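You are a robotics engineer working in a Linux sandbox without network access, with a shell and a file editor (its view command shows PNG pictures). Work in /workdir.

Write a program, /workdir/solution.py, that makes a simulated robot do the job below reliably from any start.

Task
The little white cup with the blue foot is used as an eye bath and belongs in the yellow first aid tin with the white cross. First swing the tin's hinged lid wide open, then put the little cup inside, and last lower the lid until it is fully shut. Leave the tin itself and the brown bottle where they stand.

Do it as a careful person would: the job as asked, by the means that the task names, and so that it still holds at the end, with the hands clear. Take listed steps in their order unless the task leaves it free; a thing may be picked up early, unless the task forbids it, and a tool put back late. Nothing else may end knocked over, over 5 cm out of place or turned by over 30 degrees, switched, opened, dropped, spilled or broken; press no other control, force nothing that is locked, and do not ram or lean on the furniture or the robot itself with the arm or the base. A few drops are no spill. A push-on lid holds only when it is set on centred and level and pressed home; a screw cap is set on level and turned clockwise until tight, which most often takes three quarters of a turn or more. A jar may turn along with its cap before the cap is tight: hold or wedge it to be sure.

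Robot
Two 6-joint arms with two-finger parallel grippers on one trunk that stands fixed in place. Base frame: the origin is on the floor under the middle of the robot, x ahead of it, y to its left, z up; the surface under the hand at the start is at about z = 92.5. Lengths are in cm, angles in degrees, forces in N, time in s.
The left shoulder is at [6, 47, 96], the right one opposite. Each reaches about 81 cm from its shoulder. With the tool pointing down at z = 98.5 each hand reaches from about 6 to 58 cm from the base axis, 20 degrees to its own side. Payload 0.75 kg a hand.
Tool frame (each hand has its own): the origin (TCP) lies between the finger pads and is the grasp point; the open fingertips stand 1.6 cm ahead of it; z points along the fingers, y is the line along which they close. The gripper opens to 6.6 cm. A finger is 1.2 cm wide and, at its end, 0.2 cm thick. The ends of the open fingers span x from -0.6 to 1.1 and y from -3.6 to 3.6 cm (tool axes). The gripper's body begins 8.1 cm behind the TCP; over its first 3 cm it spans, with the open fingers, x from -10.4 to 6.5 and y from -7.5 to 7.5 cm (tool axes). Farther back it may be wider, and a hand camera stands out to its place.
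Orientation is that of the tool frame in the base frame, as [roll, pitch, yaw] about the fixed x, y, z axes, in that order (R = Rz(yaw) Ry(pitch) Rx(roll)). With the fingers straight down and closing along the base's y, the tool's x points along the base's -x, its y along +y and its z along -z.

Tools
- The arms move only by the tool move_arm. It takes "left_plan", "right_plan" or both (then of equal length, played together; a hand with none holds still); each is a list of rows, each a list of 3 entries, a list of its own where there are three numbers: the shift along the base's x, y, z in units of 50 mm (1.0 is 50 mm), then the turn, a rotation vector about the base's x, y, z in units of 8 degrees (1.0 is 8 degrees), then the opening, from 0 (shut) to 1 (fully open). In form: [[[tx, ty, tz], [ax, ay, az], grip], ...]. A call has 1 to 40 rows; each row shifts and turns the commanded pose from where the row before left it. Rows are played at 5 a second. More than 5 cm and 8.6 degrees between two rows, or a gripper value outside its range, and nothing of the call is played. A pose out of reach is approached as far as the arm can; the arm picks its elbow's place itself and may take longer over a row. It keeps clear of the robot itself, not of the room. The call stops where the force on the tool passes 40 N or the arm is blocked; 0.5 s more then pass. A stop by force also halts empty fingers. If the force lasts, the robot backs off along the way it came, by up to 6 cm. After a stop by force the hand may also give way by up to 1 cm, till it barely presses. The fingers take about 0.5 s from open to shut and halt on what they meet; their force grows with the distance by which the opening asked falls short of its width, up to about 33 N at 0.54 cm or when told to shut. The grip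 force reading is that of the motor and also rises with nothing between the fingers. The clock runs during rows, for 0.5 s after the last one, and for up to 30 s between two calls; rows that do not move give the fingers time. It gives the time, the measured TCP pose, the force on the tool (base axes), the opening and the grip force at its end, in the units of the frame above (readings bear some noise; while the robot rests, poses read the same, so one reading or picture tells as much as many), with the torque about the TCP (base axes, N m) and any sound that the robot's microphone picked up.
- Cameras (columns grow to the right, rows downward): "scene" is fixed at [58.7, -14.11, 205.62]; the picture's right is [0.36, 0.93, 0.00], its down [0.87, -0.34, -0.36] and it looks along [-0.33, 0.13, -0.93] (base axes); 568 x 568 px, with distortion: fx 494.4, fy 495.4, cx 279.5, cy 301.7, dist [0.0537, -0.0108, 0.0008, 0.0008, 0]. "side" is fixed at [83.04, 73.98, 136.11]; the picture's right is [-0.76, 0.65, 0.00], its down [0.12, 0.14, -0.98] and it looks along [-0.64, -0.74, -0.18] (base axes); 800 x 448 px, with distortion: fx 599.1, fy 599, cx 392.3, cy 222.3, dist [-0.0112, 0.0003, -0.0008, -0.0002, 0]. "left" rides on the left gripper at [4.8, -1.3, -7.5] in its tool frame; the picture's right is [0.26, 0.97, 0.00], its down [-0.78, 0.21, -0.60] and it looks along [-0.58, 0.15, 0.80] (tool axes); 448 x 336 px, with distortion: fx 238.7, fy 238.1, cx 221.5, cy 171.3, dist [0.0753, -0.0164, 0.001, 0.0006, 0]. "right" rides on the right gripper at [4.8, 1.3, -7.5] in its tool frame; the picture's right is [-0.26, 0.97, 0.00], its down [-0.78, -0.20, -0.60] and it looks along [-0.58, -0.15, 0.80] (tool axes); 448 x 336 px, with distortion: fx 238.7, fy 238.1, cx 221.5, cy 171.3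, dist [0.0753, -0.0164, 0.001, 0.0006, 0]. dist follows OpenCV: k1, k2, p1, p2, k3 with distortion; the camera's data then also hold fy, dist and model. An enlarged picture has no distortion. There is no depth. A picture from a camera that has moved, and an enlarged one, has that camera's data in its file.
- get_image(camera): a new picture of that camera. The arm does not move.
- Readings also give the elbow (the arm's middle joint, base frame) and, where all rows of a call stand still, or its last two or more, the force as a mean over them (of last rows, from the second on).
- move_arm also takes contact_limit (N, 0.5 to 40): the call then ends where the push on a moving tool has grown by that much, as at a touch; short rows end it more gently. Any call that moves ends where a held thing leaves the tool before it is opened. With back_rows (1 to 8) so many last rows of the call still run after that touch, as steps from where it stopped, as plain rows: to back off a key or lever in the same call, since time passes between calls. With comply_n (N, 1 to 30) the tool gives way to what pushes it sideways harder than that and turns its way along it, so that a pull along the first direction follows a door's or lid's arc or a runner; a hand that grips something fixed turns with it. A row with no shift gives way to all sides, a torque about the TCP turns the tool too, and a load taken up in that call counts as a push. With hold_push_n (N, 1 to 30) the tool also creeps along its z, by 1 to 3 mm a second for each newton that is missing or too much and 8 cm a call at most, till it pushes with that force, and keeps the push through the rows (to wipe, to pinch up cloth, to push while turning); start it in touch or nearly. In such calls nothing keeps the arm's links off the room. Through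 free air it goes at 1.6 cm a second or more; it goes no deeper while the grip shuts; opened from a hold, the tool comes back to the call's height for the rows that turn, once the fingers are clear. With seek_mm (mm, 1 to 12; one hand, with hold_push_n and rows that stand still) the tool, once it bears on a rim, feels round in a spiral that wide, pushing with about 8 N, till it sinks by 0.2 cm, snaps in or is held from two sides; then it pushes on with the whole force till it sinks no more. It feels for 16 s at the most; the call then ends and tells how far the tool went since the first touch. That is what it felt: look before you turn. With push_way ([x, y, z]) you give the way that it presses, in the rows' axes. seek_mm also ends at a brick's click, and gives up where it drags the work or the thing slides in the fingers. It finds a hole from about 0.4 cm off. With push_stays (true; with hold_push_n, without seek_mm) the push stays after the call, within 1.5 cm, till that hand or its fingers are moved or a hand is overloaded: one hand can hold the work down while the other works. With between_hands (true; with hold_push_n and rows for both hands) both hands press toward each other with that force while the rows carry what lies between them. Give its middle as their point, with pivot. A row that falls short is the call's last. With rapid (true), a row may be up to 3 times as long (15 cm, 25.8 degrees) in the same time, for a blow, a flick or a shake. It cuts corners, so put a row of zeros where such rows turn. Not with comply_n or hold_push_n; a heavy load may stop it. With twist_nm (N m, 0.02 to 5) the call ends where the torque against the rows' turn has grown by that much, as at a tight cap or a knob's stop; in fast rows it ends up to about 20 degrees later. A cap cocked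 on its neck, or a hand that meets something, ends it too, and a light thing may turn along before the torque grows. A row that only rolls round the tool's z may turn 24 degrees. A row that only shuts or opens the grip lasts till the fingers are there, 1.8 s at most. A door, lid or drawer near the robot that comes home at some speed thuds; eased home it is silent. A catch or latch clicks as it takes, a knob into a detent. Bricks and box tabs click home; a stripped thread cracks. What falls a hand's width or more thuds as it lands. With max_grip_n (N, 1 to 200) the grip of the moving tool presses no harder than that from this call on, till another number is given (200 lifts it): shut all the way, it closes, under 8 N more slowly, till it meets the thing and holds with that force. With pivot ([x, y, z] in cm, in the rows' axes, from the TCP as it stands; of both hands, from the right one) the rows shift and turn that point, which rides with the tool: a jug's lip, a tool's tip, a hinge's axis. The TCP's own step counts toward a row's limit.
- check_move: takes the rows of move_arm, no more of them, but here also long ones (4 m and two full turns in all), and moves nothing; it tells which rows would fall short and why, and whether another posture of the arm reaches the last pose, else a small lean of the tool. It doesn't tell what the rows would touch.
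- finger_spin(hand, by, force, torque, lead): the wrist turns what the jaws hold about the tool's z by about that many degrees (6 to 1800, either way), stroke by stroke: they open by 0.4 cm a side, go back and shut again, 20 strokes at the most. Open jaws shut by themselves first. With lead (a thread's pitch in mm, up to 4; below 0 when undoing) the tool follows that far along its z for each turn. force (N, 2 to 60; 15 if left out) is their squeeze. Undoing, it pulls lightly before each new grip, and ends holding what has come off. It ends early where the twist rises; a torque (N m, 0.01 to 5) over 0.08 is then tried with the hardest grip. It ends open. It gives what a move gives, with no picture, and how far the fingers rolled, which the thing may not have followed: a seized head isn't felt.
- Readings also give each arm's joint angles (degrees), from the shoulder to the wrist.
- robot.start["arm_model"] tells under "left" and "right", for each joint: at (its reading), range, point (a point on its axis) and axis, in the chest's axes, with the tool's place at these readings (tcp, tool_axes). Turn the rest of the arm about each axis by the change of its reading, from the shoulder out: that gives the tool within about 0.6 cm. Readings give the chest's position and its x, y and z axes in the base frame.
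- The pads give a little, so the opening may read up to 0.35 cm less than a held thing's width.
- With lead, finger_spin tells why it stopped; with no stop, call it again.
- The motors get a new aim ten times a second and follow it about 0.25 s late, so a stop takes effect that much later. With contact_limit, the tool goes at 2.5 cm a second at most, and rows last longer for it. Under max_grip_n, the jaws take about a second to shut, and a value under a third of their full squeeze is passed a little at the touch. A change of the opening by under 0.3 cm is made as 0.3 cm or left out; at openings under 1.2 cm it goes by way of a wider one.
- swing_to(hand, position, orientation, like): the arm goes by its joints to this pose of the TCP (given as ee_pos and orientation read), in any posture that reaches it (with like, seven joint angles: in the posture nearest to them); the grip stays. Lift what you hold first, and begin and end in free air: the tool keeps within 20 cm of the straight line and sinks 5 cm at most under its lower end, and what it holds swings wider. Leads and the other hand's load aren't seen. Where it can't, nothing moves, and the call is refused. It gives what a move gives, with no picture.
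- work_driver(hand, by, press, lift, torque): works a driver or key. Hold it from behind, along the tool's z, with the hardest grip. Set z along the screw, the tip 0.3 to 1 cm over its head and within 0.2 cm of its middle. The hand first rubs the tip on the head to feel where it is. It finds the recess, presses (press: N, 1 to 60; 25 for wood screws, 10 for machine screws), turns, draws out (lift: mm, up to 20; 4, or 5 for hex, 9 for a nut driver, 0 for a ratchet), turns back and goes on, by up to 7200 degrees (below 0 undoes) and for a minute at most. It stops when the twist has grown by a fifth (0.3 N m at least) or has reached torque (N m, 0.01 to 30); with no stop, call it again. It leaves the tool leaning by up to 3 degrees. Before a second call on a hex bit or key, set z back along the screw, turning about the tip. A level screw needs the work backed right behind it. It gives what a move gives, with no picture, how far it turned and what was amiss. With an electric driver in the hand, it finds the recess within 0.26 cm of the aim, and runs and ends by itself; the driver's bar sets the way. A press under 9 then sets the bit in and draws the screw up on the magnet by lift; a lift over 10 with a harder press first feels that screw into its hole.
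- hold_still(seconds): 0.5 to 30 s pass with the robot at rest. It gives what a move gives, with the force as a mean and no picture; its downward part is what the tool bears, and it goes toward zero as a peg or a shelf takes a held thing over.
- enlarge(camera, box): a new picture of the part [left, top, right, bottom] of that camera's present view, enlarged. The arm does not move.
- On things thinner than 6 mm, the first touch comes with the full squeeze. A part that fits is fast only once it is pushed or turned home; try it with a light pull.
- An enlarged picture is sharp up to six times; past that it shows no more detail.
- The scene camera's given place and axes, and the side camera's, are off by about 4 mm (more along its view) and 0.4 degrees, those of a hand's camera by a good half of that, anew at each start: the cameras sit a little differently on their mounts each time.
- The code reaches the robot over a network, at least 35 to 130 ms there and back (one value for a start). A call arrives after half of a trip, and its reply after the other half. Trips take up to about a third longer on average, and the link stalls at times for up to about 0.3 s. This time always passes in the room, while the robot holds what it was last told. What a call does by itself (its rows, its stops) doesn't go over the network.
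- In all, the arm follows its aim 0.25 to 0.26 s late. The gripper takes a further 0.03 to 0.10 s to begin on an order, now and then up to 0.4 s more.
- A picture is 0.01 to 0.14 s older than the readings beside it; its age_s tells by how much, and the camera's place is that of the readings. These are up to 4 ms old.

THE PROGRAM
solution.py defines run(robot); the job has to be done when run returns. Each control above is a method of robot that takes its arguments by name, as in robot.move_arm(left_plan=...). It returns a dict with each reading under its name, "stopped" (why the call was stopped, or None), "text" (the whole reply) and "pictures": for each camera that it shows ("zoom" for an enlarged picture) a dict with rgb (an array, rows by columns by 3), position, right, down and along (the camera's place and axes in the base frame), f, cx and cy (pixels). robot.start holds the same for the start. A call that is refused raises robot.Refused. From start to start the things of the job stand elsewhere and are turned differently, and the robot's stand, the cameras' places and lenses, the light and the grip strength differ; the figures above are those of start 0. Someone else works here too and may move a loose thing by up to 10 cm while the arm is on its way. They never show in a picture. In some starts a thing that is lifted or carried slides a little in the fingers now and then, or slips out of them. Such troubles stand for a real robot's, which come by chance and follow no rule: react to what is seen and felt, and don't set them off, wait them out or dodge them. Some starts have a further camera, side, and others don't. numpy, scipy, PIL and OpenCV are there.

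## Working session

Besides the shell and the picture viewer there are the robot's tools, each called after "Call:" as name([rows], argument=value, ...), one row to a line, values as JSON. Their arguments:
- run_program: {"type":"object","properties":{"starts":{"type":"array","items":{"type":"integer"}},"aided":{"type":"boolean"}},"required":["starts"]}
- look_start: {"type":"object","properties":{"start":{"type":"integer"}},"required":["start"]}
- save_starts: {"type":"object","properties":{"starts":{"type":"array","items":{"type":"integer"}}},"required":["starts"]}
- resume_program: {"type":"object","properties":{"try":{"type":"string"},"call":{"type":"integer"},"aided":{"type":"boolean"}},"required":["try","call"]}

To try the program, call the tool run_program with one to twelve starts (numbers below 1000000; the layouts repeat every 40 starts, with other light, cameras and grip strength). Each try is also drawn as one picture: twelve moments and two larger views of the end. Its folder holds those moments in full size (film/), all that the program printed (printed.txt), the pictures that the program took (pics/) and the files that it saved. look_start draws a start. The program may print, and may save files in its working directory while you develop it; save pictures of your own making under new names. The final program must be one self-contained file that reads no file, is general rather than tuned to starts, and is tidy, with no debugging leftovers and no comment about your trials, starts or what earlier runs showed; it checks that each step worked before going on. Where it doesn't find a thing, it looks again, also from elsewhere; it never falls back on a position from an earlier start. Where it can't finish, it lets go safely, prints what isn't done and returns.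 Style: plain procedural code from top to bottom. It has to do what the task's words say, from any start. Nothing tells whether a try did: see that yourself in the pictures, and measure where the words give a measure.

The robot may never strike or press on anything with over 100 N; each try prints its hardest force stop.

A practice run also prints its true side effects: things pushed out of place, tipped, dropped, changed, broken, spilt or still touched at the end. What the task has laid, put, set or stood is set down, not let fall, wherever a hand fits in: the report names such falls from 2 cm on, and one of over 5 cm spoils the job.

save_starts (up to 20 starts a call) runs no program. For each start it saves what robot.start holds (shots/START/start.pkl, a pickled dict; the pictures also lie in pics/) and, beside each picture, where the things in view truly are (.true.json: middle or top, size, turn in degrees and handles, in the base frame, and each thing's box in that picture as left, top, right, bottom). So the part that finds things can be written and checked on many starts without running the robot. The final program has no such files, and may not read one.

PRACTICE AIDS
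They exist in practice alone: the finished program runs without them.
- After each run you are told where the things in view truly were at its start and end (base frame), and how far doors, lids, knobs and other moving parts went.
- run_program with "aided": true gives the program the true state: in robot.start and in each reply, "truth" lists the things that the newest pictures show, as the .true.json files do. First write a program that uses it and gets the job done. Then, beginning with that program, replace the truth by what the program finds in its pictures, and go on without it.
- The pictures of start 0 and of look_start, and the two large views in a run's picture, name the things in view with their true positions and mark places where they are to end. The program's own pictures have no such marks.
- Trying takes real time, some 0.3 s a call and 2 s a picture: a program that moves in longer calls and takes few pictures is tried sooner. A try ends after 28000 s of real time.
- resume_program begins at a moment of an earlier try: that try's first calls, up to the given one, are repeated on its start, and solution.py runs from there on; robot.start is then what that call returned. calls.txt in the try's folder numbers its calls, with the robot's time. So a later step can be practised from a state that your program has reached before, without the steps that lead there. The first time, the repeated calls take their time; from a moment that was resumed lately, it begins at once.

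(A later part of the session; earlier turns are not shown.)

```bash
cd /workdir && cat parts/h_job.py dev_tail.py build.sh ed.py p.sh
```

```text
# ---------------------------------------------------------------- the job

def open_lid(rig, room):
    """Hook the lower fingertip under the lid's lip and take it round the hinge, till the lid is seen to stand wide open."""
    hand, places, axes, lids = plan_opening(room, rig["cameras"])
    come_near(rig, room, hand, places[0], axes[0], tin_corners(room))
    check_tin(rig, room, hand)
    nearly_shut = room["lid"] < 15
    for stretch, step, tolerance in ((slice(0, 2), 2.5, 0.6), (slice(2, 3), 0.5, 0.25)):
        creep(rig, hand, places[stretch], axes[stretch], step, tolerance)
        if not sight_tin(rig, room, hand, look(rig, hand)) and nearly_shut:
            raise Unfinished("the hand camera has lost the tin")
    room["lid touched"] = True
    creep(rig, hand, places[3:7], axes[3:7], 0.5, 0.2)
    room["lid"] = lids[6]
    if nearly_shut:
        check_tin(rig, room, hand, [lids[0], lids[6]])
        if room["lid"] < lids[6] - 8:
            room["depth"] = min(room["depth"] + 0.25, 0.75)
            raise Unfinished("the fingertip missed the lid's lip")
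    for place, tool_axes, room["lid"] in zip(places[7:-1], axes[7:-1], lids[7:-1]):
        creep(rig, hand, [place], tool_axes, 1.2, 0.5)
    seen = find_tin(look(rig, "scene"), room["tin"][2:], (80, WIDE_OPEN))
    if seen is not None and 2 < WIDE_OPEN - seen[3] < 15:
        rig["error"] = rig["error"] - np.r_[np.zeros(3), np.radians(WIDE_OPEN - seen[3]) * LIFTING_RADIUS * turn("z", seen[2])[:, 0]]
        creep(rig, hand, places[-2:-1], axes[-2:-1], 0.6, 0.3)
    creep(rig, hand, places[-1:], axes[-1:], 2.0, 0.8)
    withdraw(rig, room)


def pick_cup(rig, room):
    """Take the cup and lift it."""
    hand, grip, spin, seats = plan_carrying(room)
    places, axes = picking_path(room["cup"], grip, spin)
    come_near(rig, room, hand, places[0], axes, np.vstack(cup_parts(*cup_frame(room["cup"])))[::12])
    check_cup(rig, room, hand)
    if picking_gap(grip) < FULL_GAP:
        set_gap(rig, hand, picking_gap(grip))
    for stretch, step, tolerance in ((slice(0, 2), 2.0, 0.3), (slice(2, 3), 0.8, 0.25)):
        creep(rig, hand, places[stretch], axes, step, tolerance)
        check_cup(rig, room, hand)
    creep(rig, hand, places[2:3], axes, 1.0, 0.2)
    if not 0.3 * grip[2] < set_gap(rig, hand, 0.0) < grip[2] + 1.2:
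        set_gap(rig, hand, picking_gap(grip))
        raise Unfinished("the fingers missed the cup")
    rig["held"], room["cup"], room["cup carried"] = {"hand": hand, "grip": grip, "seats": seats}, None, True
    creep(rig, hand, places[3:], axes, 2.5, 1.0)
    look(rig, hand)
    withdraw(rig, room)


def plan_setting_down(rig, room, seats, *spins):
    """The best of the seats for the cup as it sits in the fingers, and its path down to it."""
    cost, _, seat, path = plan_lowering(room, rig["held"]["hand"], as_table(rig["held"]["grip"]), np.zeros((1, 1)), seats, *spins)
    if cost > TOO_RISKY:
        raise Unfinished("the cup can't be set down safely")
    return seat, path


def set_cup_down(rig, room, seats):
    """Lower the cup onto the best of the seats, looking again on the way, let go and leave as the hand came."""
    hand = rig["held"]["hand"]
    seat, path = plan_setting_down(rig, room, seats)
    in_tin = seat[0][2] > COUNTER + 5
    places, axes = hand_path(*path, rig["held"]["grip"])
    come_near(rig, room, hand, places[0], axes[0], tin_corners(room) if in_tin else None)
    if in_tin:
        check_tin(rig, room, hand)
        creep(rig, hand, places[:1] + UP, axes[:1], 2.0, 0.5)
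        check_tin(rig, room, hand)
        # With the hand's error known, less of the arm's reach has to be kept in reserve.
        spin = np.degrees(np.arctan2(path[1][-1, 1, 0], path[1][-1, 0, 0]))
        _, path = plan_setting_down(rig, dict(room, shift=rig["error"][3:], slack=1.2), [seat], (spin - 12, spin + 12))
    planned = rig["held"]["grip"]
    for k in range(4):
        places, axes = hand_path(*path, rig["held"]["grip"])
        creep(rig, hand, places[k:k + 1], axes[k], 1.5, 0.2 if k == 3 else 0.4)
        if k > 1:
            view = look(rig, hand)
            if length(rig["held"]["grip"][0] - planned[0]) > 1.0 or length(turn_between(rig["held"]["grip"][1], planned[1])) > 10:
                raise Unfinished("the cup has shifted in the fingers")
            if in_tin:
                sight_tin(rig, room, hand, view)
    places, axes = hand_path(*path, rig["held"]["grip"])
    if in_tin:
        creep(rig, hand, places[3:], axes[3:], 0.6, 0.15)
    else:
        touch_down(rig, hand)
        room["cup"], room["cup carried"] = np.r_[seat[0][:2], 0, 0], False
    rig["held"] = None
    set_gap(rig, hand, rig["reading"][hand + "_gripper_width"] + (LEAVING_PLAY if in_tin else PICKING_PLAY))
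    creep(rig, hand, places[3:0:-1], axes[3:0:-1], 1.0, 0.4)
    withdraw(rig, room)


def spots_to_stand(room, cost):
    return [(*cup_frame(np.r_[spot, 0, 0]), cost) for spot in room["free spots"]]


def carry_cup(rig, room):
    """Take the cup to where it is meant to go. The more often that fails, the sooner it is stood on the counter for a new grip."""
    if rig["held"] is None:
        pick_cup(rig, room)
        set_cup_down(rig, room, rig["held"]["seats"])
    else:
        set_cup_down(rig, room, rig["held"]["seats"] + spots_to_stand(room, 10.0 - 4 * len(room["failures"])))


def shut_lid(rig, room):
    """Push the lid round its hinge with the shut fingers, ease it home and press it lightly."""
    hand, places, axes, lids = plan_shutting(room, rig["cameras"])
    come_near(rig, room, hand, places[0], axes[0], tin_corners(room))
    check_tin(rig, room, hand)
    set_gap(rig, hand, 0.0)
    creep(rig, hand, places[:1], axes[:1], 2.5, 0.6)
    sight_tin(rig, room, hand, look(rig, hand))
    for k in range(1, len(lids) - 1):
        if k == 1 or lids[k] > 9:
            room["lid"] = lids[k]
            creep(rig, hand, places[k:k + 1], axes[k], 1.5, 0.5)
    touch_down(rig, hand)
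    room["lid"] = 0.0
    creep(rig, hand, places[-1:], axes[-1:], 2.5, 1.0)
    withdraw(rig, room)


def steps_left(rig, room):
    """The steps that are still to do, in their order."""
    steps = [(open_lid, "opening the lid"), (carry_cup, "putting the cup into the tin"), (shut_lid, "shutting the lid")]
    if room["cup inside"]:
        return steps[2:] if room["lid"] > SHUT_ENOUGH else []
    return steps[1:] if room["lid"] > OPEN_ENOUGH or rig["held"] else steps


def attempt(action, rig, room):
    """Run an action, and tell whether it got through."""
    try:
        action(rig, room)
    except (Unfinished, rig["robot"].Refused) as trouble:
        print("Trouble:", trouble)
        return False
    return True


def let_go(rig, room):
    """Stand a cup that is still in the hand on the counter."""
    if rig["held"] and len(room["free spots"]):
        set_cup_down(rig, room, spots_to_stand(room, 0.0))


def run(robot):
    start = robot.start
    rig = {"robot": robot, "reading": start, "gaps": dict.fromkeys(HANDS, FULL_GAP), "held": None,
           "at work": None, "error": np.zeros(6), "sighting": None,
           "cameras": {hand: camera_mount(start, hand) for hand in HANDS},
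           "mount errors": {hand: mount_error(start, hand) for hand in HANDS}}
    room = {"tin": None, "front known": False, "lid": 0.0, "lid touched": False, "depth": 0.0, "bottle": None,
            "cup": None, "cup carried": False, "cup inside": False, "not the cup": [],
            "clutter": BACK_OF_COUNTER - MAP_CORNER[0] - np.indices(MAP_SIZE, np.float32)[0], "free spots": [],
            "shift": np.zeros(3), "slack": 2.3, "failures": []}
    steps = steps_left(rig, room)
    for _ in range(MOST_ROUNDS):
        if rig["held"] or attempt(survey, rig, room):
            steps = steps_left(rig, room)
            if not steps:
                break
            if attempt(steps[0][0], rig, room):
                room["failures"] = []
            elif rig["at work"]:
                room["failures"].append((rig["at work"], true_pose(rig, rig["at work"])[1]))
        attempt(withdraw, rig, room)
    for action in (let_go, withdraw, park):
        attempt(action, rig, room)
    print("Not done: " + ", ".join(name for _, name in steps) if steps else "The cup is in the tin and the lid is shut.")


# ======================= development logging (not in the final program)
import builtins, functools, pickle, traceback, time as _time
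np.set_printoptions(suppress=True, precision=2, linewidth=200)
_LINES, _BRIEF = [], []
def print(*a):
    text = " ".join(map(str, a)); _LINES.append(text)
    if text.startswith(("Trouble", "Not done", "The cup", "Traceback", "PUT", "END")): _BRIEF.append(text[-600:] if text[0:2] == "Tr" else text)
class _Dbg(list):
    def append(self, x):
        list.append(self, x)
        if isinstance(x, tuple) and x[0] in ("inside", "heights"): print("   ", *x)
DBG = _Dbg()
LOG = {"n": 0, "truth": {}, "moves": [], "fits": [], "calls": 0, "last": None, "all": []}
_make_view = make_view
def make_view(picture):
    view = _make_view(picture); view["pic"] = picture
    return view
def SHOW(view, model, numbers, share, count, cov, name):
    pic = view["pic"]; rgb = pic["rgb"]
    if pic.get("dist") is not None:
        rgb = cv2.undistort(rgb, np.array([[pic["f"], 0, pic["cx"]], [0, pic["fy"], pic["cy"]], [0, 0, 1]]), np.array(pic["dist"]))
    im = np.ascontiguousarray(rgb[:, :, ::-1]); per = []
    for parts, m, h in model(numbers):
        a, b, t, n = outline(view, parts); c = pixels(view, np.vstack(parts))[0]; sp = c[a] * (1 - t) + c[b] * t
        o, pk, vis = edge_offsets(m, h, sp, n, 4)
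        per.append(f"{np.sum(vis & (abs(o) < 1.5) & (pk > .095))}/{vis.sum()}")
        for p, oo, k, v in zip(sp, o, pk, vis):
            if np.abs(p).max() < 2000:
                col = (128, 128, 128) if not v else (0, 255, 0) if abs(oo) < 1.5 and k > .095 else (255, 0, 255)
                cv2.circle(im, tuple((p * 8).astype(int).tolist()), 8, col, -1, cv2.LINE_AA, 3)
    LOG["n"] += 1
    cv2.imwrite(f"fit{LOG['n']:02d}_{name}.jpg", im)
    print(f"  FIT {LOG['n']} {name} {np.asarray(numbers)} share {share:.2f} {' '.join(per)} sd {np.sqrt(np.diag(cov)).round(1)} #{LOG['calls']}")
class _Robot:
    def __init__(self, robot): self.r = robot; self.start = robot.start; self.Refused = robot.Refused; LOG["last"] = {k: v for k, v in robot.start.items() if k not in ("pictures", "truth")}
    def __getattr__(self, name):
        def call(**kw):
            LOG["calls"] += 1
            out = getattr(self.r, name)(**kw)
            LOG["all"] = out.get("truth") or []
            for t in LOG["all"]:
                key = t["name"]
                if "lid" in key: val, tol = (t["now"],), [20 if 16 < t["now"] < 85 else 1.5]
                elif key == "egg cup": val, tol = (*t["centre"], t.get("tilt") or 0), [2.5, 2.5, 2.5, 8]
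                elif key in ("first aid tin", "medicine bottle"): val, tol = (*t["centre"], t.get("tilt") or 0, t["yaw"] if "tin" in key else 0), [.25, .25, .15, .9, 1.5]
                else: continue
                old = LOG["truth"].get(key)
                if old is None or (np.abs(np.subtract(old, val)) > (tol if name == "move_arm" and "creep" in _STACK else 0.05)).any():
                    if not (key == "egg cup" and name != "move_arm" and "set_cup_down" in _STACK): print("    TRUE", key, val, f"#{LOG['calls']}")
                    LOG["truth"][key] = val
            if name == "move_arm":
                LOG["last"] = {k: v for k, v in out.items() if k not in ("pictures", "truth")}
                LOG["moves"].append((kw, dict(LOG["last"], truth=out.get("truth"), call=LOG["calls"])))
                extra = [l for l in out["text"].split("\n") if l and not l.startswith(("time", "left_", "right_", "chest", "left joints allow", "right joints allow", "stops so far"))]
                if extra or out["stopped"]: print("    NOTE", out["time"], out["stopped"], " / ".join(extra)[:300], f"#{LOG['calls']}")
                LOG["time"] = out.get("time")
            if name in ("get_image", "enlarge"):
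                LOG["fits"].append(dict({k: v for k, v in out.items() if k != "text"}, reading=LOG["last"], call=LOG["calls"], state=LOG.get("state", lambda: None)()))
            return out
        return call
def _on_roll():
    cup = [t for t in LOG["all"] if t["name"] == "egg cup"]; rolls = [t for t in LOG["all"] if t["name"] == "bandage roll"]
    if not cup: return "?"
    c = np.array(cup[0]["centre"]); text = f"cup z {c[2]} tilt {cup[0].get('tilt')}"
    if rolls:
        r = min(rolls, key=lambda t: length(c[:2] - t["centre"][:2])); text += f" off {c[:2] - r['centre'][:2]} roll tilts {[t.get('tilt') for t in rolls]}"
    return text
_STACK = []
def _trace(name):
    f = globals()[name]
    def g(*a, **k):
        n0 = len(LOG["moves"]); d0 = len(DBG); t0 = _time.process_time(); _STACK.append(name)
        if name in _TOP: LOG["state"] = lambda: pickle.loads(pickle.dumps(({k: v for k, v in a[0].items() if k not in ("robot", "reading")}, {k: v for k, v in a[1].items() if k != "clutter"}, list(_STACK))))
        before = _on_roll() if name == "set_gap" else ""
        try: out = f(*a, **k)
        except Unfinished as e:
            print(f"{name} RAISED {e} t={LOG.get('time')} #{LOG['calls']}", DBG[d0:] if name.startswith("plan") else ""); raise
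        finally: _STACK.pop()
        txt = ""
        if name in ("plan_opening", "plan_shutting"): txt = f"cost {DBG[-1]:.1f} {min(DBG[d0:-1], key=lambda d: d[-2])}"
        if name == "plan_look": txt = f"cost {DBG[-1]:.1f} {out[0]} {out[1]} {_hpr(out[2])}"
        if name == "plan_carrying":
            z = out[1][1][:, 2]; LOG["grip"] = f"{out[0]} w{out[1][2]} p{np.degrees(np.arctan2(-z[2], z[0])):.0f} s{np.degrees(np.arcsin(-out[1][1][2, 1])):.0f}"
            txt = f"cost {DBG[-1]:.1f} {LOG['grip']} spin {out[2]} seats {len(out[3])} {out[3][0][0]}"
        if name == "plan_lowering":
            if "plan_carrying" in _STACK: return out
            txt = f"cost {out[0]:.1f} {DBG[-1][2][2:]} foot {out[3][0][-1]}"; LOG["put"] = out[0]
        if name == "plan_setting_down": return out
        if name == "plan_staging": txt = f"offset {out - a[3]} room {clearance(a[0], np.vstack([placed(a[5], out, a[4]), arm_balls(a[1], out, a[4])]), a[0]['lid'])[0]:.1f}"
        if name == "creep":
            ax = np.broadcast_to(a[3], (len(a[2]), 3, 3))[-1]; off = off_by(a[0], a[1], *reading_for(a[0], a[1], a[2][-1], ax))
            txt = f"off {off:.2f} at {a[2][-1]} {_hpr(ax)}"
            if len(a[2]) == 1 and a[4] < 1.6 and a[5] in (0.4, 0.5) and off < 0.5: return out
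        if name == "travel": txt = f"{a[2]} off {off_by(a[0], a[2], a[3], a[4]):.2f} at {a[3]} {_hpr(a[4])}"
        if name == "set_gap":
            txt = f"{out}"
            if "set_cup_down" in _STACK: print(f"PUT {LOG.get('grip')} c{LOG['put']:.1f} {before} -> {_on_roll()}")
        if name == "survey": r = a[1]; txt = f"tin {r['tin']} lid {r['lid']:.1f} cup {r['cup']} inside {r['cup inside']} bottle {r['bottle']} spots {len(r['free spots'])}"
        print(f"{'' if name in _TOP else ' '}{name} t={LOG.get('time')} #{LOG['calls']} +{len(LOG['moves']) - n0} cpu {_time.process_time() - t0:.0f} {txt}")
        return out
    globals()[name] = g
def _hpr(A):
    z = A[:, 2]; h = np.degrees(np.arctan2(z[1], z[0])); p = np.degrees(np.arcsin(np.clip(-z[2], -1, 1)))
    M = aim(h, p, 0).T @ A
    return f"hpr({h:.0f},{p:.0f},{np.degrees(np.arctan2(M[1, 0], M[0, 0])):.0f})"
_TOP = "survey open_lid pick_cup set_cup_down shut_lid".split()
for _n in list(globals()):
    if _n in _TOP + "creep travel set_gap".split() or _n.startswith("plan_") and _n != "plan_travel": _trace(_n)
_run = run
def run(robot):
    try: _run(_Robot(robot))
    except Exception: print(traceback.format_exc())
    print(f"END t={LOG.get('time')} calls {LOG['calls']} cpu {_time.process_time():.0f}")
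    open("log.txt", "w").write("\n".join(_LINES) + "\n"); builtins.print("\n".join(_BRIEF[-12:]))
    pickle.dump({k: LOG[k] for k in ("moves", "fits")}, open("log.pkl", "wb"))
#!/bin/bash
# build.sh dev  -> solution.py with logging;  build.sh -> clean solution.py
cd /workdir
if [ "$1" = dev ]; then cat parts/*.py dev_tail.py > solution.py
else cat parts/*.py | grep -v -e '^ *DBG\.' -e '^ *SHOW(' > solution.py; fi
python3 -c "import ast;ast.parse(open('solution.py').read())" && wc -l solution.py
def sub(path, old, new, count=1):
    path = path if "/" in path or path.endswith(".py") else [p for p in __import__("glob").glob("/workdir/parts/*.py") if p.split("/")[-1].startswith(path)][0]
    s = open(path).read(); assert s.count(old) >= 1, (path, old); open(path, "w").write(s.replace(old, new, count))
def func(part, name, new):
    """replace a whole top-level function"""
    import glob, re
    path = [p for p in glob.glob("/workdir/parts/*.py") if p.split("/")[-1].startswith(part)][0]
    s = open(path).read(); i = s.index(f"def {name}(")
    m = re.search(r"\n\n\n(?=\S)", s[i:]); j = i + m.start() if m else len(s.rstrip("\n"))
    if new.strip(): s = s[:i] + new.strip("\n") + s[j:]
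    else: s = s[:i] + s[j + 3:]
    open(path, "w").write(s)
#!/bin/bash
# p.sh run [from to]
grep -v -e "None stops so far" -e '^ plan_staging' runs/$1/log.txt | sed -e 's/np.float64//g; s/array//g; s/ cpu [0-9]*//; s/(the readings are.*//; s/  */ /g' | cut -c1-170 | sed -n "${2:-1},${3:-\$}p"
```

```bash
cd /workdir && cat calib.py dev.py mont.py | head -120; ./p.sh 017_start1 | head -70
```

```text
import sys
import glob
DBG=[]
for _f in sorted(glob.glob('/workdir/parts/*.py')): exec(compile(open(_f).read(),_f,'exec'))
np.set_printoptions(suppress=True,precision=2,linewidth=170)
import dev,pickle,glob
from mont import mont
def draw(pic,view,layers,s=2):
    rgb=pic['rgb']
    if 'dist' in pic:
        K=np.array([[pic['f'],0,pic['cx']],[0,pic['fy'],pic['cy']],[0,0,1]]);rgb=cv2.undistort(rgb,K,np.array(pic['dist']))
    im=cv2.resize(rgb[:,:,::-1],None,fx=s,fy=s,interpolation=cv2.INTER_CUBIC)
    for parts,m,h in layers:
        a,b,t,n=outline(view,parts);c=pixels(view,np.vstack(parts))[0];sp=c[a]*(1-t)+c[b]*t
        o,pk,vis=edge_offsets(m,h,sp,n,4)
        for p,oo,k,v in zip(sp,o,pk,vis):
            col=(128,128,128) if not v else (0,255,0) if abs(oo)<1.5 and k>.095 else (255,0,255)
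            cv2.circle(im,tuple((((p+.5)*s-.5)*8).astype(int)),10,col,-1,cv2.LINE_AA,3)
    return im
import json,cv2,numpy as np,pickle
def loadpic(png):
    p=json.load(open(png[:-4]+'.json'))
    for k in('position','right','down','along'):p[k]=np.array(p[k])
    p['rgb']=cv2.imread(png)[:,:,::-1].copy()
    return p
def project(p,X):
    d=np.asarray(X,float)-p['position']; z=d@p['along']
    x=d@p['right']/z;y=d@p['down']/z
    if 'dist' in p:
        k1,k2,p1,p2,k3=p['dist'];r=x*x+y*y;s=1+k1*r+k2*r*r
        x,y=x*s+2*p1*x*y+p2*(r+2*x*x),y*s+p1*(r+2*y*y)+2*p2*x*y
    return np.stack([p['cx']+p['f']*x,p['cy']+p.get('fy',p['f'])*y],-1)
def drawbox(im,p,o,R,lo,hi,col,s=1):
    C=np.array([[a,b,c] for a in(lo[0],hi[0]) for b in(lo[1],hi[1]) for c in(lo[2],hi[2])])
    U=(project(p,C@R.T+o)+0.5)*s-0.5
    for i in range(8):
        for b in(1,2,4):
            if not i&b: cv2.line(im,tuple((U[i]*16).astype(int)),tuple((U[i|b]*16).astype(int)),col,1,cv2.LINE_AA,4)
def Rz(a):
    a=np.radians(a);return np.array([[np.cos(a),-np.sin(a),0],[np.sin(a),np.cos(a),0],[0,0,1]])
def truth(s):
    t={x['name']:x for x in json.load(open(f'shots/{s}/pics/000_scene.true.json'))['things']}
    lid=t['first aid tin lid'];ax=lid['axis']
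    h=np.array(lid['handles'][0])-lid['pivot']
    a=np.degrees(np.arctan2(h[1],h[0]));y=t['first aid tin']['yaw']-90
    y=y+180*round((a-y)/180)
    return dict(tin=np.array(t['first aid tin']['centre'][:2]+[92.5]),yaw=(a+y)/2,cup=np.array(t['egg cup']['centre']),bottle=t.get('medicine bottle',{}).get('centre'),all=t)
import sys,cv2,numpy as np
def mont(files,cols,out,scale=1.0,labels=None):
    ims=[cv2.imread(f) if isinstance(f,str) else f for f in files]
    h=max(i.shape[0] for i in ims);w=max(i.shape[1] for i in ims)
    rows=(len(ims)+cols-1)//cols
    M=np.zeros((rows*h,cols*w,3),np.uint8)
    for k,i in enumerate(ims):
        i=i.copy()
        if labels: cv2.putText(i,str(labels[k]),(5,25),0,0.8,(255,0,255),2)
        M[k//cols*h:k//cols*h+i.shape[0],k%cols*w:k%cols*w+i.shape[1]]=i
    if scale!=1: M=cv2.resize(M,None,fx=scale,fy=scale,interpolation=cv2.INTER_AREA)
    cv2.imwrite(out,M)
if __name__=='__main__':
    mont(sys.argv[4:],int(sys.argv[2]),sys.argv[1],float(sys.argv[3]),[f.split('/')[-1][:-4] for f in sys.argv[4:]])
 TRUE first aid tin lid (-0.0,) #1
 TRUE egg cup (48.7, -6.2, 95.1, 0) #1
 TRUE first aid tin (55.7, 13.0, 99.5, 0, -34.0) #1
 FIT 1 find [56.04 12.59 56.74 -0. -0. -0.01 -0. ] share 0.99 146/148 sd [0.2 0.2 0.4 0. 0.1 0.1 0.1] #1
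 plan_look t=None #2 +0 cost 0.0 right [ 47.09 -2.68 116.29] hpr(30,30,-135)
 TRUE medicine bottle (57.0, -13.9, 101.0, 0, 0) #3
 travel t=13.2 #5 +3 right off 0.12 at [ 47.09 -2.68 116.29] hpr(30,30,-135)
 FIT 2 tin [-5.12 -5.13 4.88 0.15 0.03 -0.09 -0. ] share 0.92 106/116 sd [0.6 0.6 0.7 0.5 0.5 0.5 0. ] #6
survey t=13.2 #7 +3 tin [ 56.04 12.59 236.74] lid 0.0 cup [49.34 -6.22 -1.42 0. ] inside False bottle [ 57.53 -14.07] spots 40
 plan_opening t=13.2 #7 +0 cost 0.0 ('left', -1, (0.02286792304426878), ([ -4.16, -26.27, 7.87, 0.16]))
 travel t=31.3 #10 +3 right off 0.44 at [ 30.03 -46.98 115.87] hpr(161,90,162)
 travel t=40.6 #12 +2 left off 0.23 at [ 36.51 10.08 104.14] hpr(30,8,90)
 FIT 3 tin [ 2.63 -1.88 0.08 0.11 1.18 0.21 -0. ] share 0.99 105/105 58/59 sd [0.3 0.5 0.2 0.1 0.2 0.3 0. ] #13
 creep t=48.0 #22 +9 off 0.27 at [ 47.33 7.2 106.62] hpr(30,8,90)
 FIT 4 tin [ 3.16 -1.47 0.81 0.04 1.3 0.2 -0. ] share 0.99 86/88 102/103 sd [0.3 0.3 0.2 0.1 0.1 0.1 0. ] #23
 creep t=51.2 #27 +4 off 0.09 at [ 48.62 8.37 107.49] hpr(30,8,90)
 FIT 5 tin [ 3.37 -1.62 0.9 -0.02 1.37 0.27 -0. ] share 0.98 87/89 86/87 sd [0.2 0.2 0.2 0.1 0.1 0.1 0. ] #28
 TRUE first aid tin lid (1.6,) #37
 TRUE first aid tin lid (5.1,) #38
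 TRUE first aid tin lid (9.9,) #40
 TRUE first aid tin lid (13.6,) #46
 creep t=65.5 #46 +18 off 0.15 at [ 49.28 9.38 112.65] hpr(30,8,90)
 TRUE first aid tin lid (13.7,) #47
 TRUE first aid tin (55.8, 13.2, 99.5, 0, -34.0) #47
 FIT 6 tin [ 3.29 -1.69 1.02 0.01 1.37 0.33 13.62] share 0.88 78/89 0/0 sd [0.4 0.3 0.3 0.2 0.2 0.2 0.5] #47
 TRUE first aid tin lid (40.4,) #62
 TRUE first aid tin lid (64.0,) #66
 TRUE first aid tin lid (85.7,) #70
 TRUE first aid tin lid (93.0,) #71
 TRUE first aid tin lid (98.8,) #72
 TRUE first aid tin lid (98.9,) #73
 TRUE first aid tin (55.8, 13.2, 99.5, 0, -35.0) #73
 FIT 7 find [ 62.23 22.27 235.81 80.02 -0. -0. 0. ] share 0.26 22/84 sd [0.3 0.3 1.4 8. 0.1 0.1 0.1] #73
 creep t=89.3 #78 +5 off 0.10 at [ 51.84 15.68 120.1 ] hpr(30,8,90)
 creep t=91.5 #79 +1 off 0.07 at [ 51.81 15.69 120.15] hpr(31,8,90)
open_lid t=91.5 #79 +67 
 TRUE first aid tin lid (99.2,) #80
 travel t=101.2 #81 +2 left off 0.20 at [ 30.06 46.98 115.83] hpr(162,90,162)
 FIT 8 find [ 59.51 17.69 235.46 -6.69 -0. -0. -0. ] share 0.58 101/173 sd [0.2 0.2 0.4 3.1 0.1 0.1 0.1] #82
 plan_look t=101.2 #82 +0 cost 0.0 right [ 43.26 5.12 110.14] hpr(15,-0,-135)
 travel t=113.7 #85 +3 right off 0.15 at [ 43.26 5.12 110.14] hpr(15,-0,-135)
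 FIT 9 tin [-6.92 -2.95 3.8 -0.24 0.12 0.54 97.63] share 0.36 69/159 8/55 0/0 sd [0.9 0.7 1.1 0.3 0.6 0.6 4.2] #86
survey RAISED the hand camera doesn't show the tin where it was seen t=113.7 #86 
Trouble: the hand camera doesn't show the tin where it was seen
 travel t=131.8 #89 +3 right off 0.28 at [ 30.03 -46.98 115.87] hpr(161,90,162)
 FIT 10 find [ 59.51 17.68 235.47 -6.65 0. -0. -0. ] share 0.58 105/178 sd [0.2 0.2 0.4 3.1 0.1 0.1 0.1] #90
 plan_look t=131.8 #90 +0 cost 0.0 right [ 43.26 5.11 110.14] hpr(15,-0,-135)
 travel t=144.2 #93 +3 right off 0.21 at [ 43.26 5.11 110.14] hpr(15,-0,-135)
 FIT 11 tin [-0.79 -5.09 2.64 -0.93 -1.91 0.7 -6.43] share 0.40 63/143 7/34 0/0 sd [0.8 0.7 1.4 0.5 0.7 0.5 1.9] #94
survey RAISED the hand camera doesn't show the tin where it was seen t=144.2 #94 
Trouble: the hand camera doesn't show the tin where it was seen
 travel t=162.8 #97 +3 right off 0.26 at [ 30.03 -46.98 115.87] hpr(161,90,162)
 FIT 12 find [ 59.51 17.69 235.49 -6.63 -0. -0. -0. ] share 0.60 102/173 sd [0.2 0.2 0.4 3.1 0.1 0.1 0.1] #98
 plan_look t=162.8 #98 +0 cost 0.0 right [ 43.25 5.12 110.14] hpr(15,-0,-135)
 travel t=175.3 #101 +3 right off 0.24 at [ 43.25 5.12 110.14] hpr(15,-0,-135)
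 FIT 13 tin [-7.31 -2.84 4.19 -0.23 0.53 0.25 96.89] share 0.36 70/158 8/54 0/0 sd [0.9 0.7 0.8 0.3 0.5 0.6 4.2] #102
survey RAISED the hand camera doesn't show the tin where it was seen t=175.3 #102 
Trouble: the hand camera doesn't show the tin where it was seen
 travel t=193.6 #105 +3 right off 0.34 at [ 30.03 -46.98 115.87] hpr(161,90,162)
 FIT 14 find [ 59.52 17.68 235.47 -6.67 0. -0. -0. ] share 0.58 106/178 sd [0.2 0.2 0.4 3.1 0.1 0.1 0.1] #106
 plan_look t=193.6 #106 +0 cost 0.0 right [ 47.07 1.33 110.14] hpr(30,-0,-135)
 travel t=204.7 #108 +2 right off 0.26 at [ 47.07 1.33 110.14] hpr(30,-0,-135)
 FIT 15 tin [-1.73 -3.99 0.93 -0.99 -1.15 -0.07 -4.68] share 0.30 59/154 5/58 0/0 sd [0.9 0.5 1.2 0.6 0.5 0.6 1.3] #109
survey RAISED the hand camera doesn't show the tin where it was seen t=204.7 #109 
Trouble: the hand camera doesn't show the tin where it was seen
 travel t=222.0 #112 +3 right off 0.50 at [ 30.03 -46.98 115.87] hpr(161,90,162)
 FIT 16 find [ 59.5 17.69 235.47 -6.62 -0. -0. -0. ] share 0.59 100/173 sd [0.2 0.2 0.4 3.1 0.1 0.1 0.1] #113
 plan_look t=222.0 #113 +0 cost 0.0 right [ 43.25 5.12 110.14] hpr(15,-0,-135)
 travel t=234.5 #116 +3 right off 0.26 at [ 43.25 5.12 110.14] hpr(15,-0,-135)
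 FIT 17 tin [-6.84 -3.01 4.14 -0.32 0.19 0.54 97.21] share 0.37 71/157 6/52 0/0 sd [0.9 0.6 0.8 0.3 0.5 0.6 3.9] #117
```

```bash
cd /workdir && ./p.sh 017_start33
```

```text
 TRUE first aid tin lid (-0.0,) #1
 TRUE egg cup (51.3, -30.8, 95.1, 0) #1
 TRUE first aid tin (54.4, 2.1, 99.5, 0, 58.0) #1
 TRUE medicine bottle (63.0, -30.0, 101.0, 0, 0) #1
 FIT 1 find [ 54.12 2.58 -31.96 -0. -0. -0. 0. ] share 0.93 149/165 sd [0.2 0.2 0.3 0. 0.1 0.1 0.1] #1
 plan_look t=None #2 +0 cost 0.0 left [ 38.73 11.3 116.27] hpr(0,30,135)
 travel t=9.6 #4 +2 left off 0.30 at [ 38.73 11.3 116.27] hpr(0,30,135)
 FIT 2 tin [-1.07 1.62 -1.8 0.74 -0.57 -0.65 -0. ] share 0.95 109/115 sd [0.7 0.7 0.7 0.4 0.6 0.5 0. ] #5
survey t=9.6 #6 +2 tin [ 54.12 2.58 -31.96] lid 0.0 cup [ 50.86 -30.33 1.46 0. ] inside False bottle [ 62.61 -29.48] spots 51
 plan_opening t=9.6 #6 +0 cost 1.9 ('right', 1, (1.861728284185903), ([-10.18, -62.49, -0.53, -9.57]))
 travel t=24.1 #8 +2 left off 0.34 at [ 30.03 47.04 115.81] hpr(180,90,-180)
 travel t=35.6 #11 +3 right off 0.13 at [ 48.74 -17.01 110.53] hpr(86,-1,-100)
 FIT 3 tin [-2.53 -0.3 3.18 -0.26 -0.47 0.39 -0. ] share 0.84 38/45 0/0 sd [1.3 1. 1.8 1. 0.7 0.7 0. ] #12
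open_lid RAISED the hand camera doesn't show the tin where it was seen t=35.6 #12 
Trouble: the hand camera doesn't show the tin where it was seen
 creep t=38.7 #13 +1 off 0.23 at [ 48.73 -17.02 110.56] hpr(85,-1,-99)
 travel t=50.1 #16 +3 right off 0.21 at [ 30.04 -46.98 115.87] hpr(153,90,153)
 FIT 4 find [ 54.12 2.58 -31.96 -0. -0. -0. -0. ] share 0.94 149/165 sd [0.2 0.2 0.3 0. 0.1 0.1 0.1] #17
survey t=50.1 #18 +3 tin [ 54.12 2.58 -31.96] lid 0.0 cup [ 50.86 -30.33 1.5 0. ] inside False bottle [ 62.61 -29.48] spots 51
 plan_opening t=50.1 #18 +0 cost 2.3 ('right', 1, (2.3303011925583426), ([-10.4 , -58.42, 24.22, 15.93]))
 travel t=69.5 #23 +5 right off 0.23 at [ 54.86 -16.01 114.83] hpr(90,24,-74)
 FIT 5 tin [-2.77 1.31 0.9 -0.34 -1.29 0.74 0. ] share 0.73 72/92 1/7 sd [0.7 0.8 0.9 0.7 0.3 0.5 0. ] #24
 creep t=75.2 #30 +6 off 0.11 at [ 55.59 -11.05 106.93] hpr(90,24,-74)
 FIT 6 tin [-3.96 0.29 0.75 0.68 -1.84 -0.18 -0. ] share 0.75 83/98 31/57 sd [0.3 0.4 0.6 0.3 0.1 0.1 0. ] #31
 creep t=78.4 #35 +4 off 0.12 at [ 54.91 -9.71 107.52] hpr(90,24,-74)
 FIT 7 tin [-4.12 0.23 0.47 0.86 -1.93 -0.24 -0. ] share 0.76 83/90 30/58 sd [0.2 0.3 0.4 0.2 0.1 0.1 0. ] #36
 TRUE first aid tin lid (4.3,) #53
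 TRUE first aid tin lid (6.1,) #65
 TRUE first aid tin lid (10.5,) #68
 TRUE first aid tin lid (14.3,) #70
 TRUE first aid tin lid (12.5,) #72
 TRUE first aid tin (54.1, 2.2, 99.5, 0, 57.0) #72
 creep t=107.3 #72 +36 off 0.07 at [ 53.89 -9.07 112.68] hpr(90,24,-74)
 FIT 8 tin [-3.93 0.03 0.52 0.82 -1.94 -0.21 13.49] share 0.79 61/76 0/0 sd [0.4 0.5 0.6 0.3 0.2 0.2 1. ] #73
 TRUE first aid tin lid (34.0,) #87
 TRUE first aid tin lid (58.4,) #92
 TRUE first aid tin (53.8, 2.2, 99.5, 0, 56.0) #93
 TRUE first aid tin lid (79.6,) #96
 TRUE first aid tin lid (86.0,) #97
 TRUE first aid tin lid (91.2,) #98
 TRUE first aid tin lid (91.3,) #99
 FIT 9 find [ 53.72 2.54 -34.7 90.84 -0. 0. -0. ] share 0.84 87/107 sd [0.2 0.2 0.4 0.5 0.1 0.1 0.1] #99
 TRUE first aid tin lid (94.1,) #100
 TRUE first aid tin lid (96.4,) #101
 TRUE first aid tin lid (98.9,) #102
 creep t=129.9 #102 +3 off 0.07 at [ 43.84 -2.8 119.72] hpr(90,24,-74)
 creep t=132.4 #105 +3 off 0.37 at [ 45.94 -6.86 120.95] hpr(90,24,-74)
 creep t=135.3 #107 +2 off 0.83 at [ 46.81 -7.35 121.16] hpr(90,24,-75)
open_lid t=135.3 #107 +84 
 TRUE first aid tin lid (99.0,) #108
 travel t=146.6 #110 +3 right off 0.24 at [ 30.04 -46.98 115.87] hpr(153,90,153)
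 FIT 10 find [ 53.71 2.6 -34.81 98.47 0. 0. -0. ] share 0.90 97/116 sd [0.2 0.2 0.4 0.5 0.1 0.1 0.1] #111
survey t=146.6 #112 +3 tin [ 53.71 2.6 -34.81] lid 98.5 cup [ 50.86 -30.33 1.02 0. ] inside False bottle [ 62.62 -29.49] spots 42
 plan_carrying t=146.6 #112 +0 cost 3.9 right w0.6 p45 s3 spin 0 seats 3 [49.71 -3.15 99.9 ]
 travel t=178.2 #114 +2 right off 0.60 at [ 44.68 -28.3 103.8 ] hpr(-2,45,-4)
 FIT 11 cup [-0.55 0.43 1.01 -0.36 -0.77 -0.87] share 0.69 39/55 13/20 sd [0.9 1.4 2.4 0.6 0.8 0.5] #115
 set_gap t=180.2 #116 +1 2.7
 creep t=184.0 #121 +5 off 0.24 at [ 48.03 -28.21 100.67] hpr(-2,45,-4)
 FIT 12 cup [-0.69 -0.1 0.66 0.07 -1.14 -0.49] share 0.71 37/56 31/40 sd [0.6 1.1 2.6 0.4 0.8 0.4] #122
 NOTE 192.2 stopped in row 1 (right hand): the force on the tool passed its limit at 40 N 
creep RAISED the right arm was stopped (stopped in row 1 (right hand): the force on the tool passed its limit at 40 N 
pick_cup RAISED the right arm was stopped (stopped in row 1 (right hand): the force on the tool passed its limit at 40 N 
Trouble: the right arm was stopped (stopped in row 1 (right hand): the force on the tool passed its limit at 40 N 
 creep t=196.8 #136 +4 off 0.14 at [ 49.1 -25.24 105.85] hpr(-1,44,-4)
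 TRUE egg cup (52.4, -30.8, 95.1, 0) #137
 travel t=203.2 #138 +2 right off 0.48 at [ 30.04 -46.98 115.87] hpr(153,90,153)
 set_gap t=204.8 #139 +1 6.6
 FIT 13 find [ 53.71 2.6 -34.82 98.48 0. 0. -0. ] share 0.87 98/116 sd [0.2 0.2 0.4 0.5 0.1 0.1 0.1] #140
survey t=204.8 #141 +3 tin [ 53.71 2.6 -34.82] lid 98.5 cup [ 51.95 -30.34 2.49 0. ] inside False bottle [ 62.61 -29.48] spots 44
 plan_carrying t=204.8 #141 +0 cost 4.0 right w0.6 p45 s3 spin 40 seats 3 [49.71 -3.15 99.9 ]
 travel t=235.7 #143 +2 right off 0.38 at [ 45.84 -33.01 103.72] hpr(39,45,-4)
 FIT 14 cup [-1.4 -0.58 0.85 0.77 -1.1 0.65] share 0.98 54/55 30/31 sd [0.8 1. 2.4 0.6 0.8 0.4] #144
 set_gap t=237.7 #145 +1 2.7
 creep t=240.8 #149 +4 off 0.09 at [ 48.43 -30.63 100.67] hpr(39,45,-4)
 FIT 15 cup [-1.48 -0.73 -0.06 1.05 -1.48 0.54] share 0.84 48/61 26/26 sd [0.5 0.8 2.4 0.5 0.7 0.2] #150
 creep t=244.8 #155 +5 off 0.19 at [ 50.34 -29.05 98.19] hpr(39,45,-4)
 FIT 16 cup [-1.64 -0.95 -0.75 1.24 -1.76 0.44] share 0.68 40/70 32/33 sd [0.4 0.6 2.4 0.4 0.5 0.2] #156
 creep t=246.4 #158 +2 off 0.17 at [ 50.34 -29.05 98.19] hpr(39,45,-4)
 TRUE egg cup (52.5, -30.8, 95.2, 1) #159
 set_gap t=248.0 #159 +1 0.53
 TRUE egg cup (52.6, -30.9, 98.5, 1) #162
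 creep t=251.3 #163 +4 off 0.19 at [ 50.34 -29.05 103.19] hpr(39,45,-4)
 TRUE egg cup (52.6, -31.1, 100.0, 1) #164
 FIT 17 grip [-0.15 0.26 0.08 0.12 -0. ] share 0.76 29/53 38/38 sd [0.8 0.6 0.1 0. 0.1] #164
 creep t=253.7 #165 +1 off 0.13 at [ 50.13 -29.07 104.22] hpr(39,45,-4)
pick_cup t=253.7 #165 +20 
 plan_lowering t=253.7 #165 +0 cost 2.8 [ 0.81 84.82 5.66 2.53 0.42 -7.2 -0.12 -0.2 ] foot [ 49.71 -3.15 100.54]
 TRUE egg cup (45.3, -13.7, 112.4, 2) #166
 TRUE egg cup (45.3, -13.5, 111.4, 0) #167
 TRUE egg cup (45.2, -13.6, 110.6, 1) #168
 travel t=265.3 #168 +3 right off 0.26 at [ 43.54 -13.92 114.77] hpr(85,43,-0)
 FIT 18 grip [-0.18 -0.21 -0.15 0.01 0.14] share 0.56 22/53 30/38 sd [1.1 0.7 0.1 0.1 0.1] #169
 FIT 19 tin [-1.76 0.3 -0.23 0.11 -1.05 0.36 98.63] share 0.97 65/67 0/0 sd [1.5 0.6 1.8 0.9 0.6 0.6 1. ] #169
 TRUE egg cup (46.7, -10.3, 111.5, 0) #172
 TRUE egg cup (48.1, -7.0, 111.9, 1) #174
 TRUE egg cup (49.9, -3.5, 112.7, 2) #176
 creep t=272.5 #176 +7 off 0.18 at [ 47.66 -3.57 115.82] hpr(85,43,-0)
 FIT 20 grip [ 0.41 0.77 0.22 -0.14 -0.28] share 0.70 25/52 39/40 sd [0.6 0.5 0.1 0. 0.1] #177
 FIT 21 tin [-1.83 0.12 -2.09 0.73 -1.14 0.28 98.53] share 0.83 39/47 0/0 sd [1.5 0.8 0.6 0.5 0.7 0.4 1. ] #177
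 plan_lowering t=272.5 #177 +0 cost 2.8 [ 0.99 88.56 5.46 3.54 0.41 -8.98 -0.49 0.06] foot [ 49.71 -3.15 100.54]
 TRUE egg cup (49.7, -3.4, 108.7, 2) #182
 FIT 22 grip [-0.3 -0.1 0.04 0.03 0.22] share 0.59 30/55 23/38 sd [0.9 0.6 0.1 0. 0.1] #186
 FIT 23 tin [-3.05 0.02 -2.3 0.76 -1.81 -0. 98.52] share 0.75 47/61 12/18 sd [0.5 0.8 0.4 0.3 0.2 0.1 1. ] #186
 creep t=288.2 #191 +5 off 0.08 at [ 48.01 -2.73 107.84] hpr(90,50,2)
 FIT 24 grip [ 0.82 -0.13 0. 0.01 -0.12] share 0.39 28/53 8/39 sd [1.3 1.3 0.1 0.1 0.1] #192
 FIT 25 tin [-3.16 0.5 -2.35 0.75 -1.77 0.06 98.58] share 0.87 47/57 11/11 sd [0.6 0.7 0.3 0.3 0.2 0.1 0.9] #192
 creep t=304.0 #212 +20 off 0.35 at [ 48.04 -2.68 106.43] hpr(90,50,2)
 TRUE egg cup (50.0, -3.4, 102.5, 1) #213
PUT right w0.6 p45 s3 c2.8 cup z 103.5 tilt 3 off [0.1 0.2] roll tilts [None, None, None] -> cup z 102.5 tilt 1 off [0.1 0.1] roll tilts [None, None, None]
 set_gap t=305.5 #213 +1 1.64
 creep t=313.3 #223 +10 off 0.20 at [ 47.74 -3.19 112.45] hpr(90,45,2)
 creep t=317.7 #227 +4 off 0.18 at [ 43.48 -10.23 112.15] hpr(89,45,1)
set_cup_down t=317.7 #227 +58 
 travel t=325.4 #229 +2 right off 0.48 at [ 30.04 -46.98 115.87] hpr(153,90,153)
 set_gap t=327.0 #230 +1 6.6
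 FIT 26 find [ 53.7 2.6 -34.82 98.43 0. 0. -0. ] share 0.89 96/116 sd [0.2 0.2 0.4 0.5 0.1 0.1 0.1] #231
 inside 0.70064276
survey t=327.0 #233 +3 tin [ 53.7 2.6 -34.82] lid 98.4 cup None inside True bottle [ 62.61 -29.48] spots 52
 plan_shutting t=327.0 #233 +0 cost 0.8 ('right', (0.7636768357428926), ([ -7.12, 4.38, 17.41, 179.09, 41.16]))
 travel t=347.3 #238 +5 right off 0.36 at [ 32.81 2.99 120.53] hpr(4,17,179)
 FIT 27 tin [ 1.5 -2.2 -1.17 0.81 -1.41 -0.26 98.47] share 0.97 131/134 sd [0.5 0.4 0.5 0.3 0.4 0.3 0.8] #239
 set_gap t=349.3 #240 +1 0.0
 creep t=350.9 #242 +2 off 0.13 at [ 34.6 3.01 117.63] hpr(4,17,179)
 FIT 28 tin [ 0.97 -2.34 -1.11 1.01 -1.73 -0.29 98.39] share 0.95 136/143 sd [0.3 0.4 0.2 0.1 0.2 0.2 0.7] #243
 TRUE first aid tin lid (95.8,) #257
 TRUE first aid tin lid (93.6,) #258
 TRUE first aid tin lid (88.4,) #259
 TRUE first aid tin lid (66.6,) #263
 TRUE first aid tin lid (44.4,) #270
 TRUE first aid tin lid (24.0,) #273
 TRUE first aid tin lid (15.6,) #274
 TRUE first aid tin lid (10.0,) #275
 TRUE first aid tin lid (5.8,) #276
 TRUE first aid tin lid (5.3,) #277
 TRUE first aid tin lid (3.3,) #278
 TRUE first aid tin lid (1.4,) #279
 TRUE first aid tin lid (-0.0,) #280
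 NOTE 379.8 None heard: thud #280
 heights [110.61 110.31 110.04 109.83 109.76 109.75 109.75 109.74 109.73]
 creep t=386.0 #288 +2 off 0.09 at [ 49.57 -5.47 113.4 ] hpr(4,41,179)
 creep t=389.6 #291 +3 off 0.36 at [ 49.09 -7.12 115.26] hpr(4,41,179)
shut_lid t=389.6 #291 +56 
 travel t=401.9 #294 +3 right off 0.59 at [ 30.04 -46.98 115.87] hpr(153,90,153)
 set_gap t=403.7 #295 +1 6.57
 FIT 29 find [ 53.49 2.65 -34.56 -2.34 -0. 0. -0. ] share 0.93 148/163 sd [0.2 0.2 0.3 3.6 0.1 0.1 0.1] #296
 plan_look t=403.7 #296 +0 cost 0.0 right [ 41.56 -13.23 112.56] hpr(60,45,-0)
 travel t=412.4 #298 +2 right off 0.21 at [ 41.56 -13.23 112.56] hpr(60,45,-0)
 FIT 30 tin [-2.01 0.12 -0.74 0.44 -1.45 0.02 -0.6 ] share 0.93 99/109 sd [0.4 0.5 0.6 0.3 0.3 0.3 1.2] #299
survey t=412.4 #299 +6 tin [ 53.49 2.65 -34.56] lid 0.0 cup None inside True bottle [ 62.62 -29.48] spots 54
 travel t=422.3 #301 +2 right off 0.28 at [ 30.04 -46.98 115.87] hpr(153,90,153)
The cup is in the tin and the lid is shut.
END t=422.3 calls 301
```

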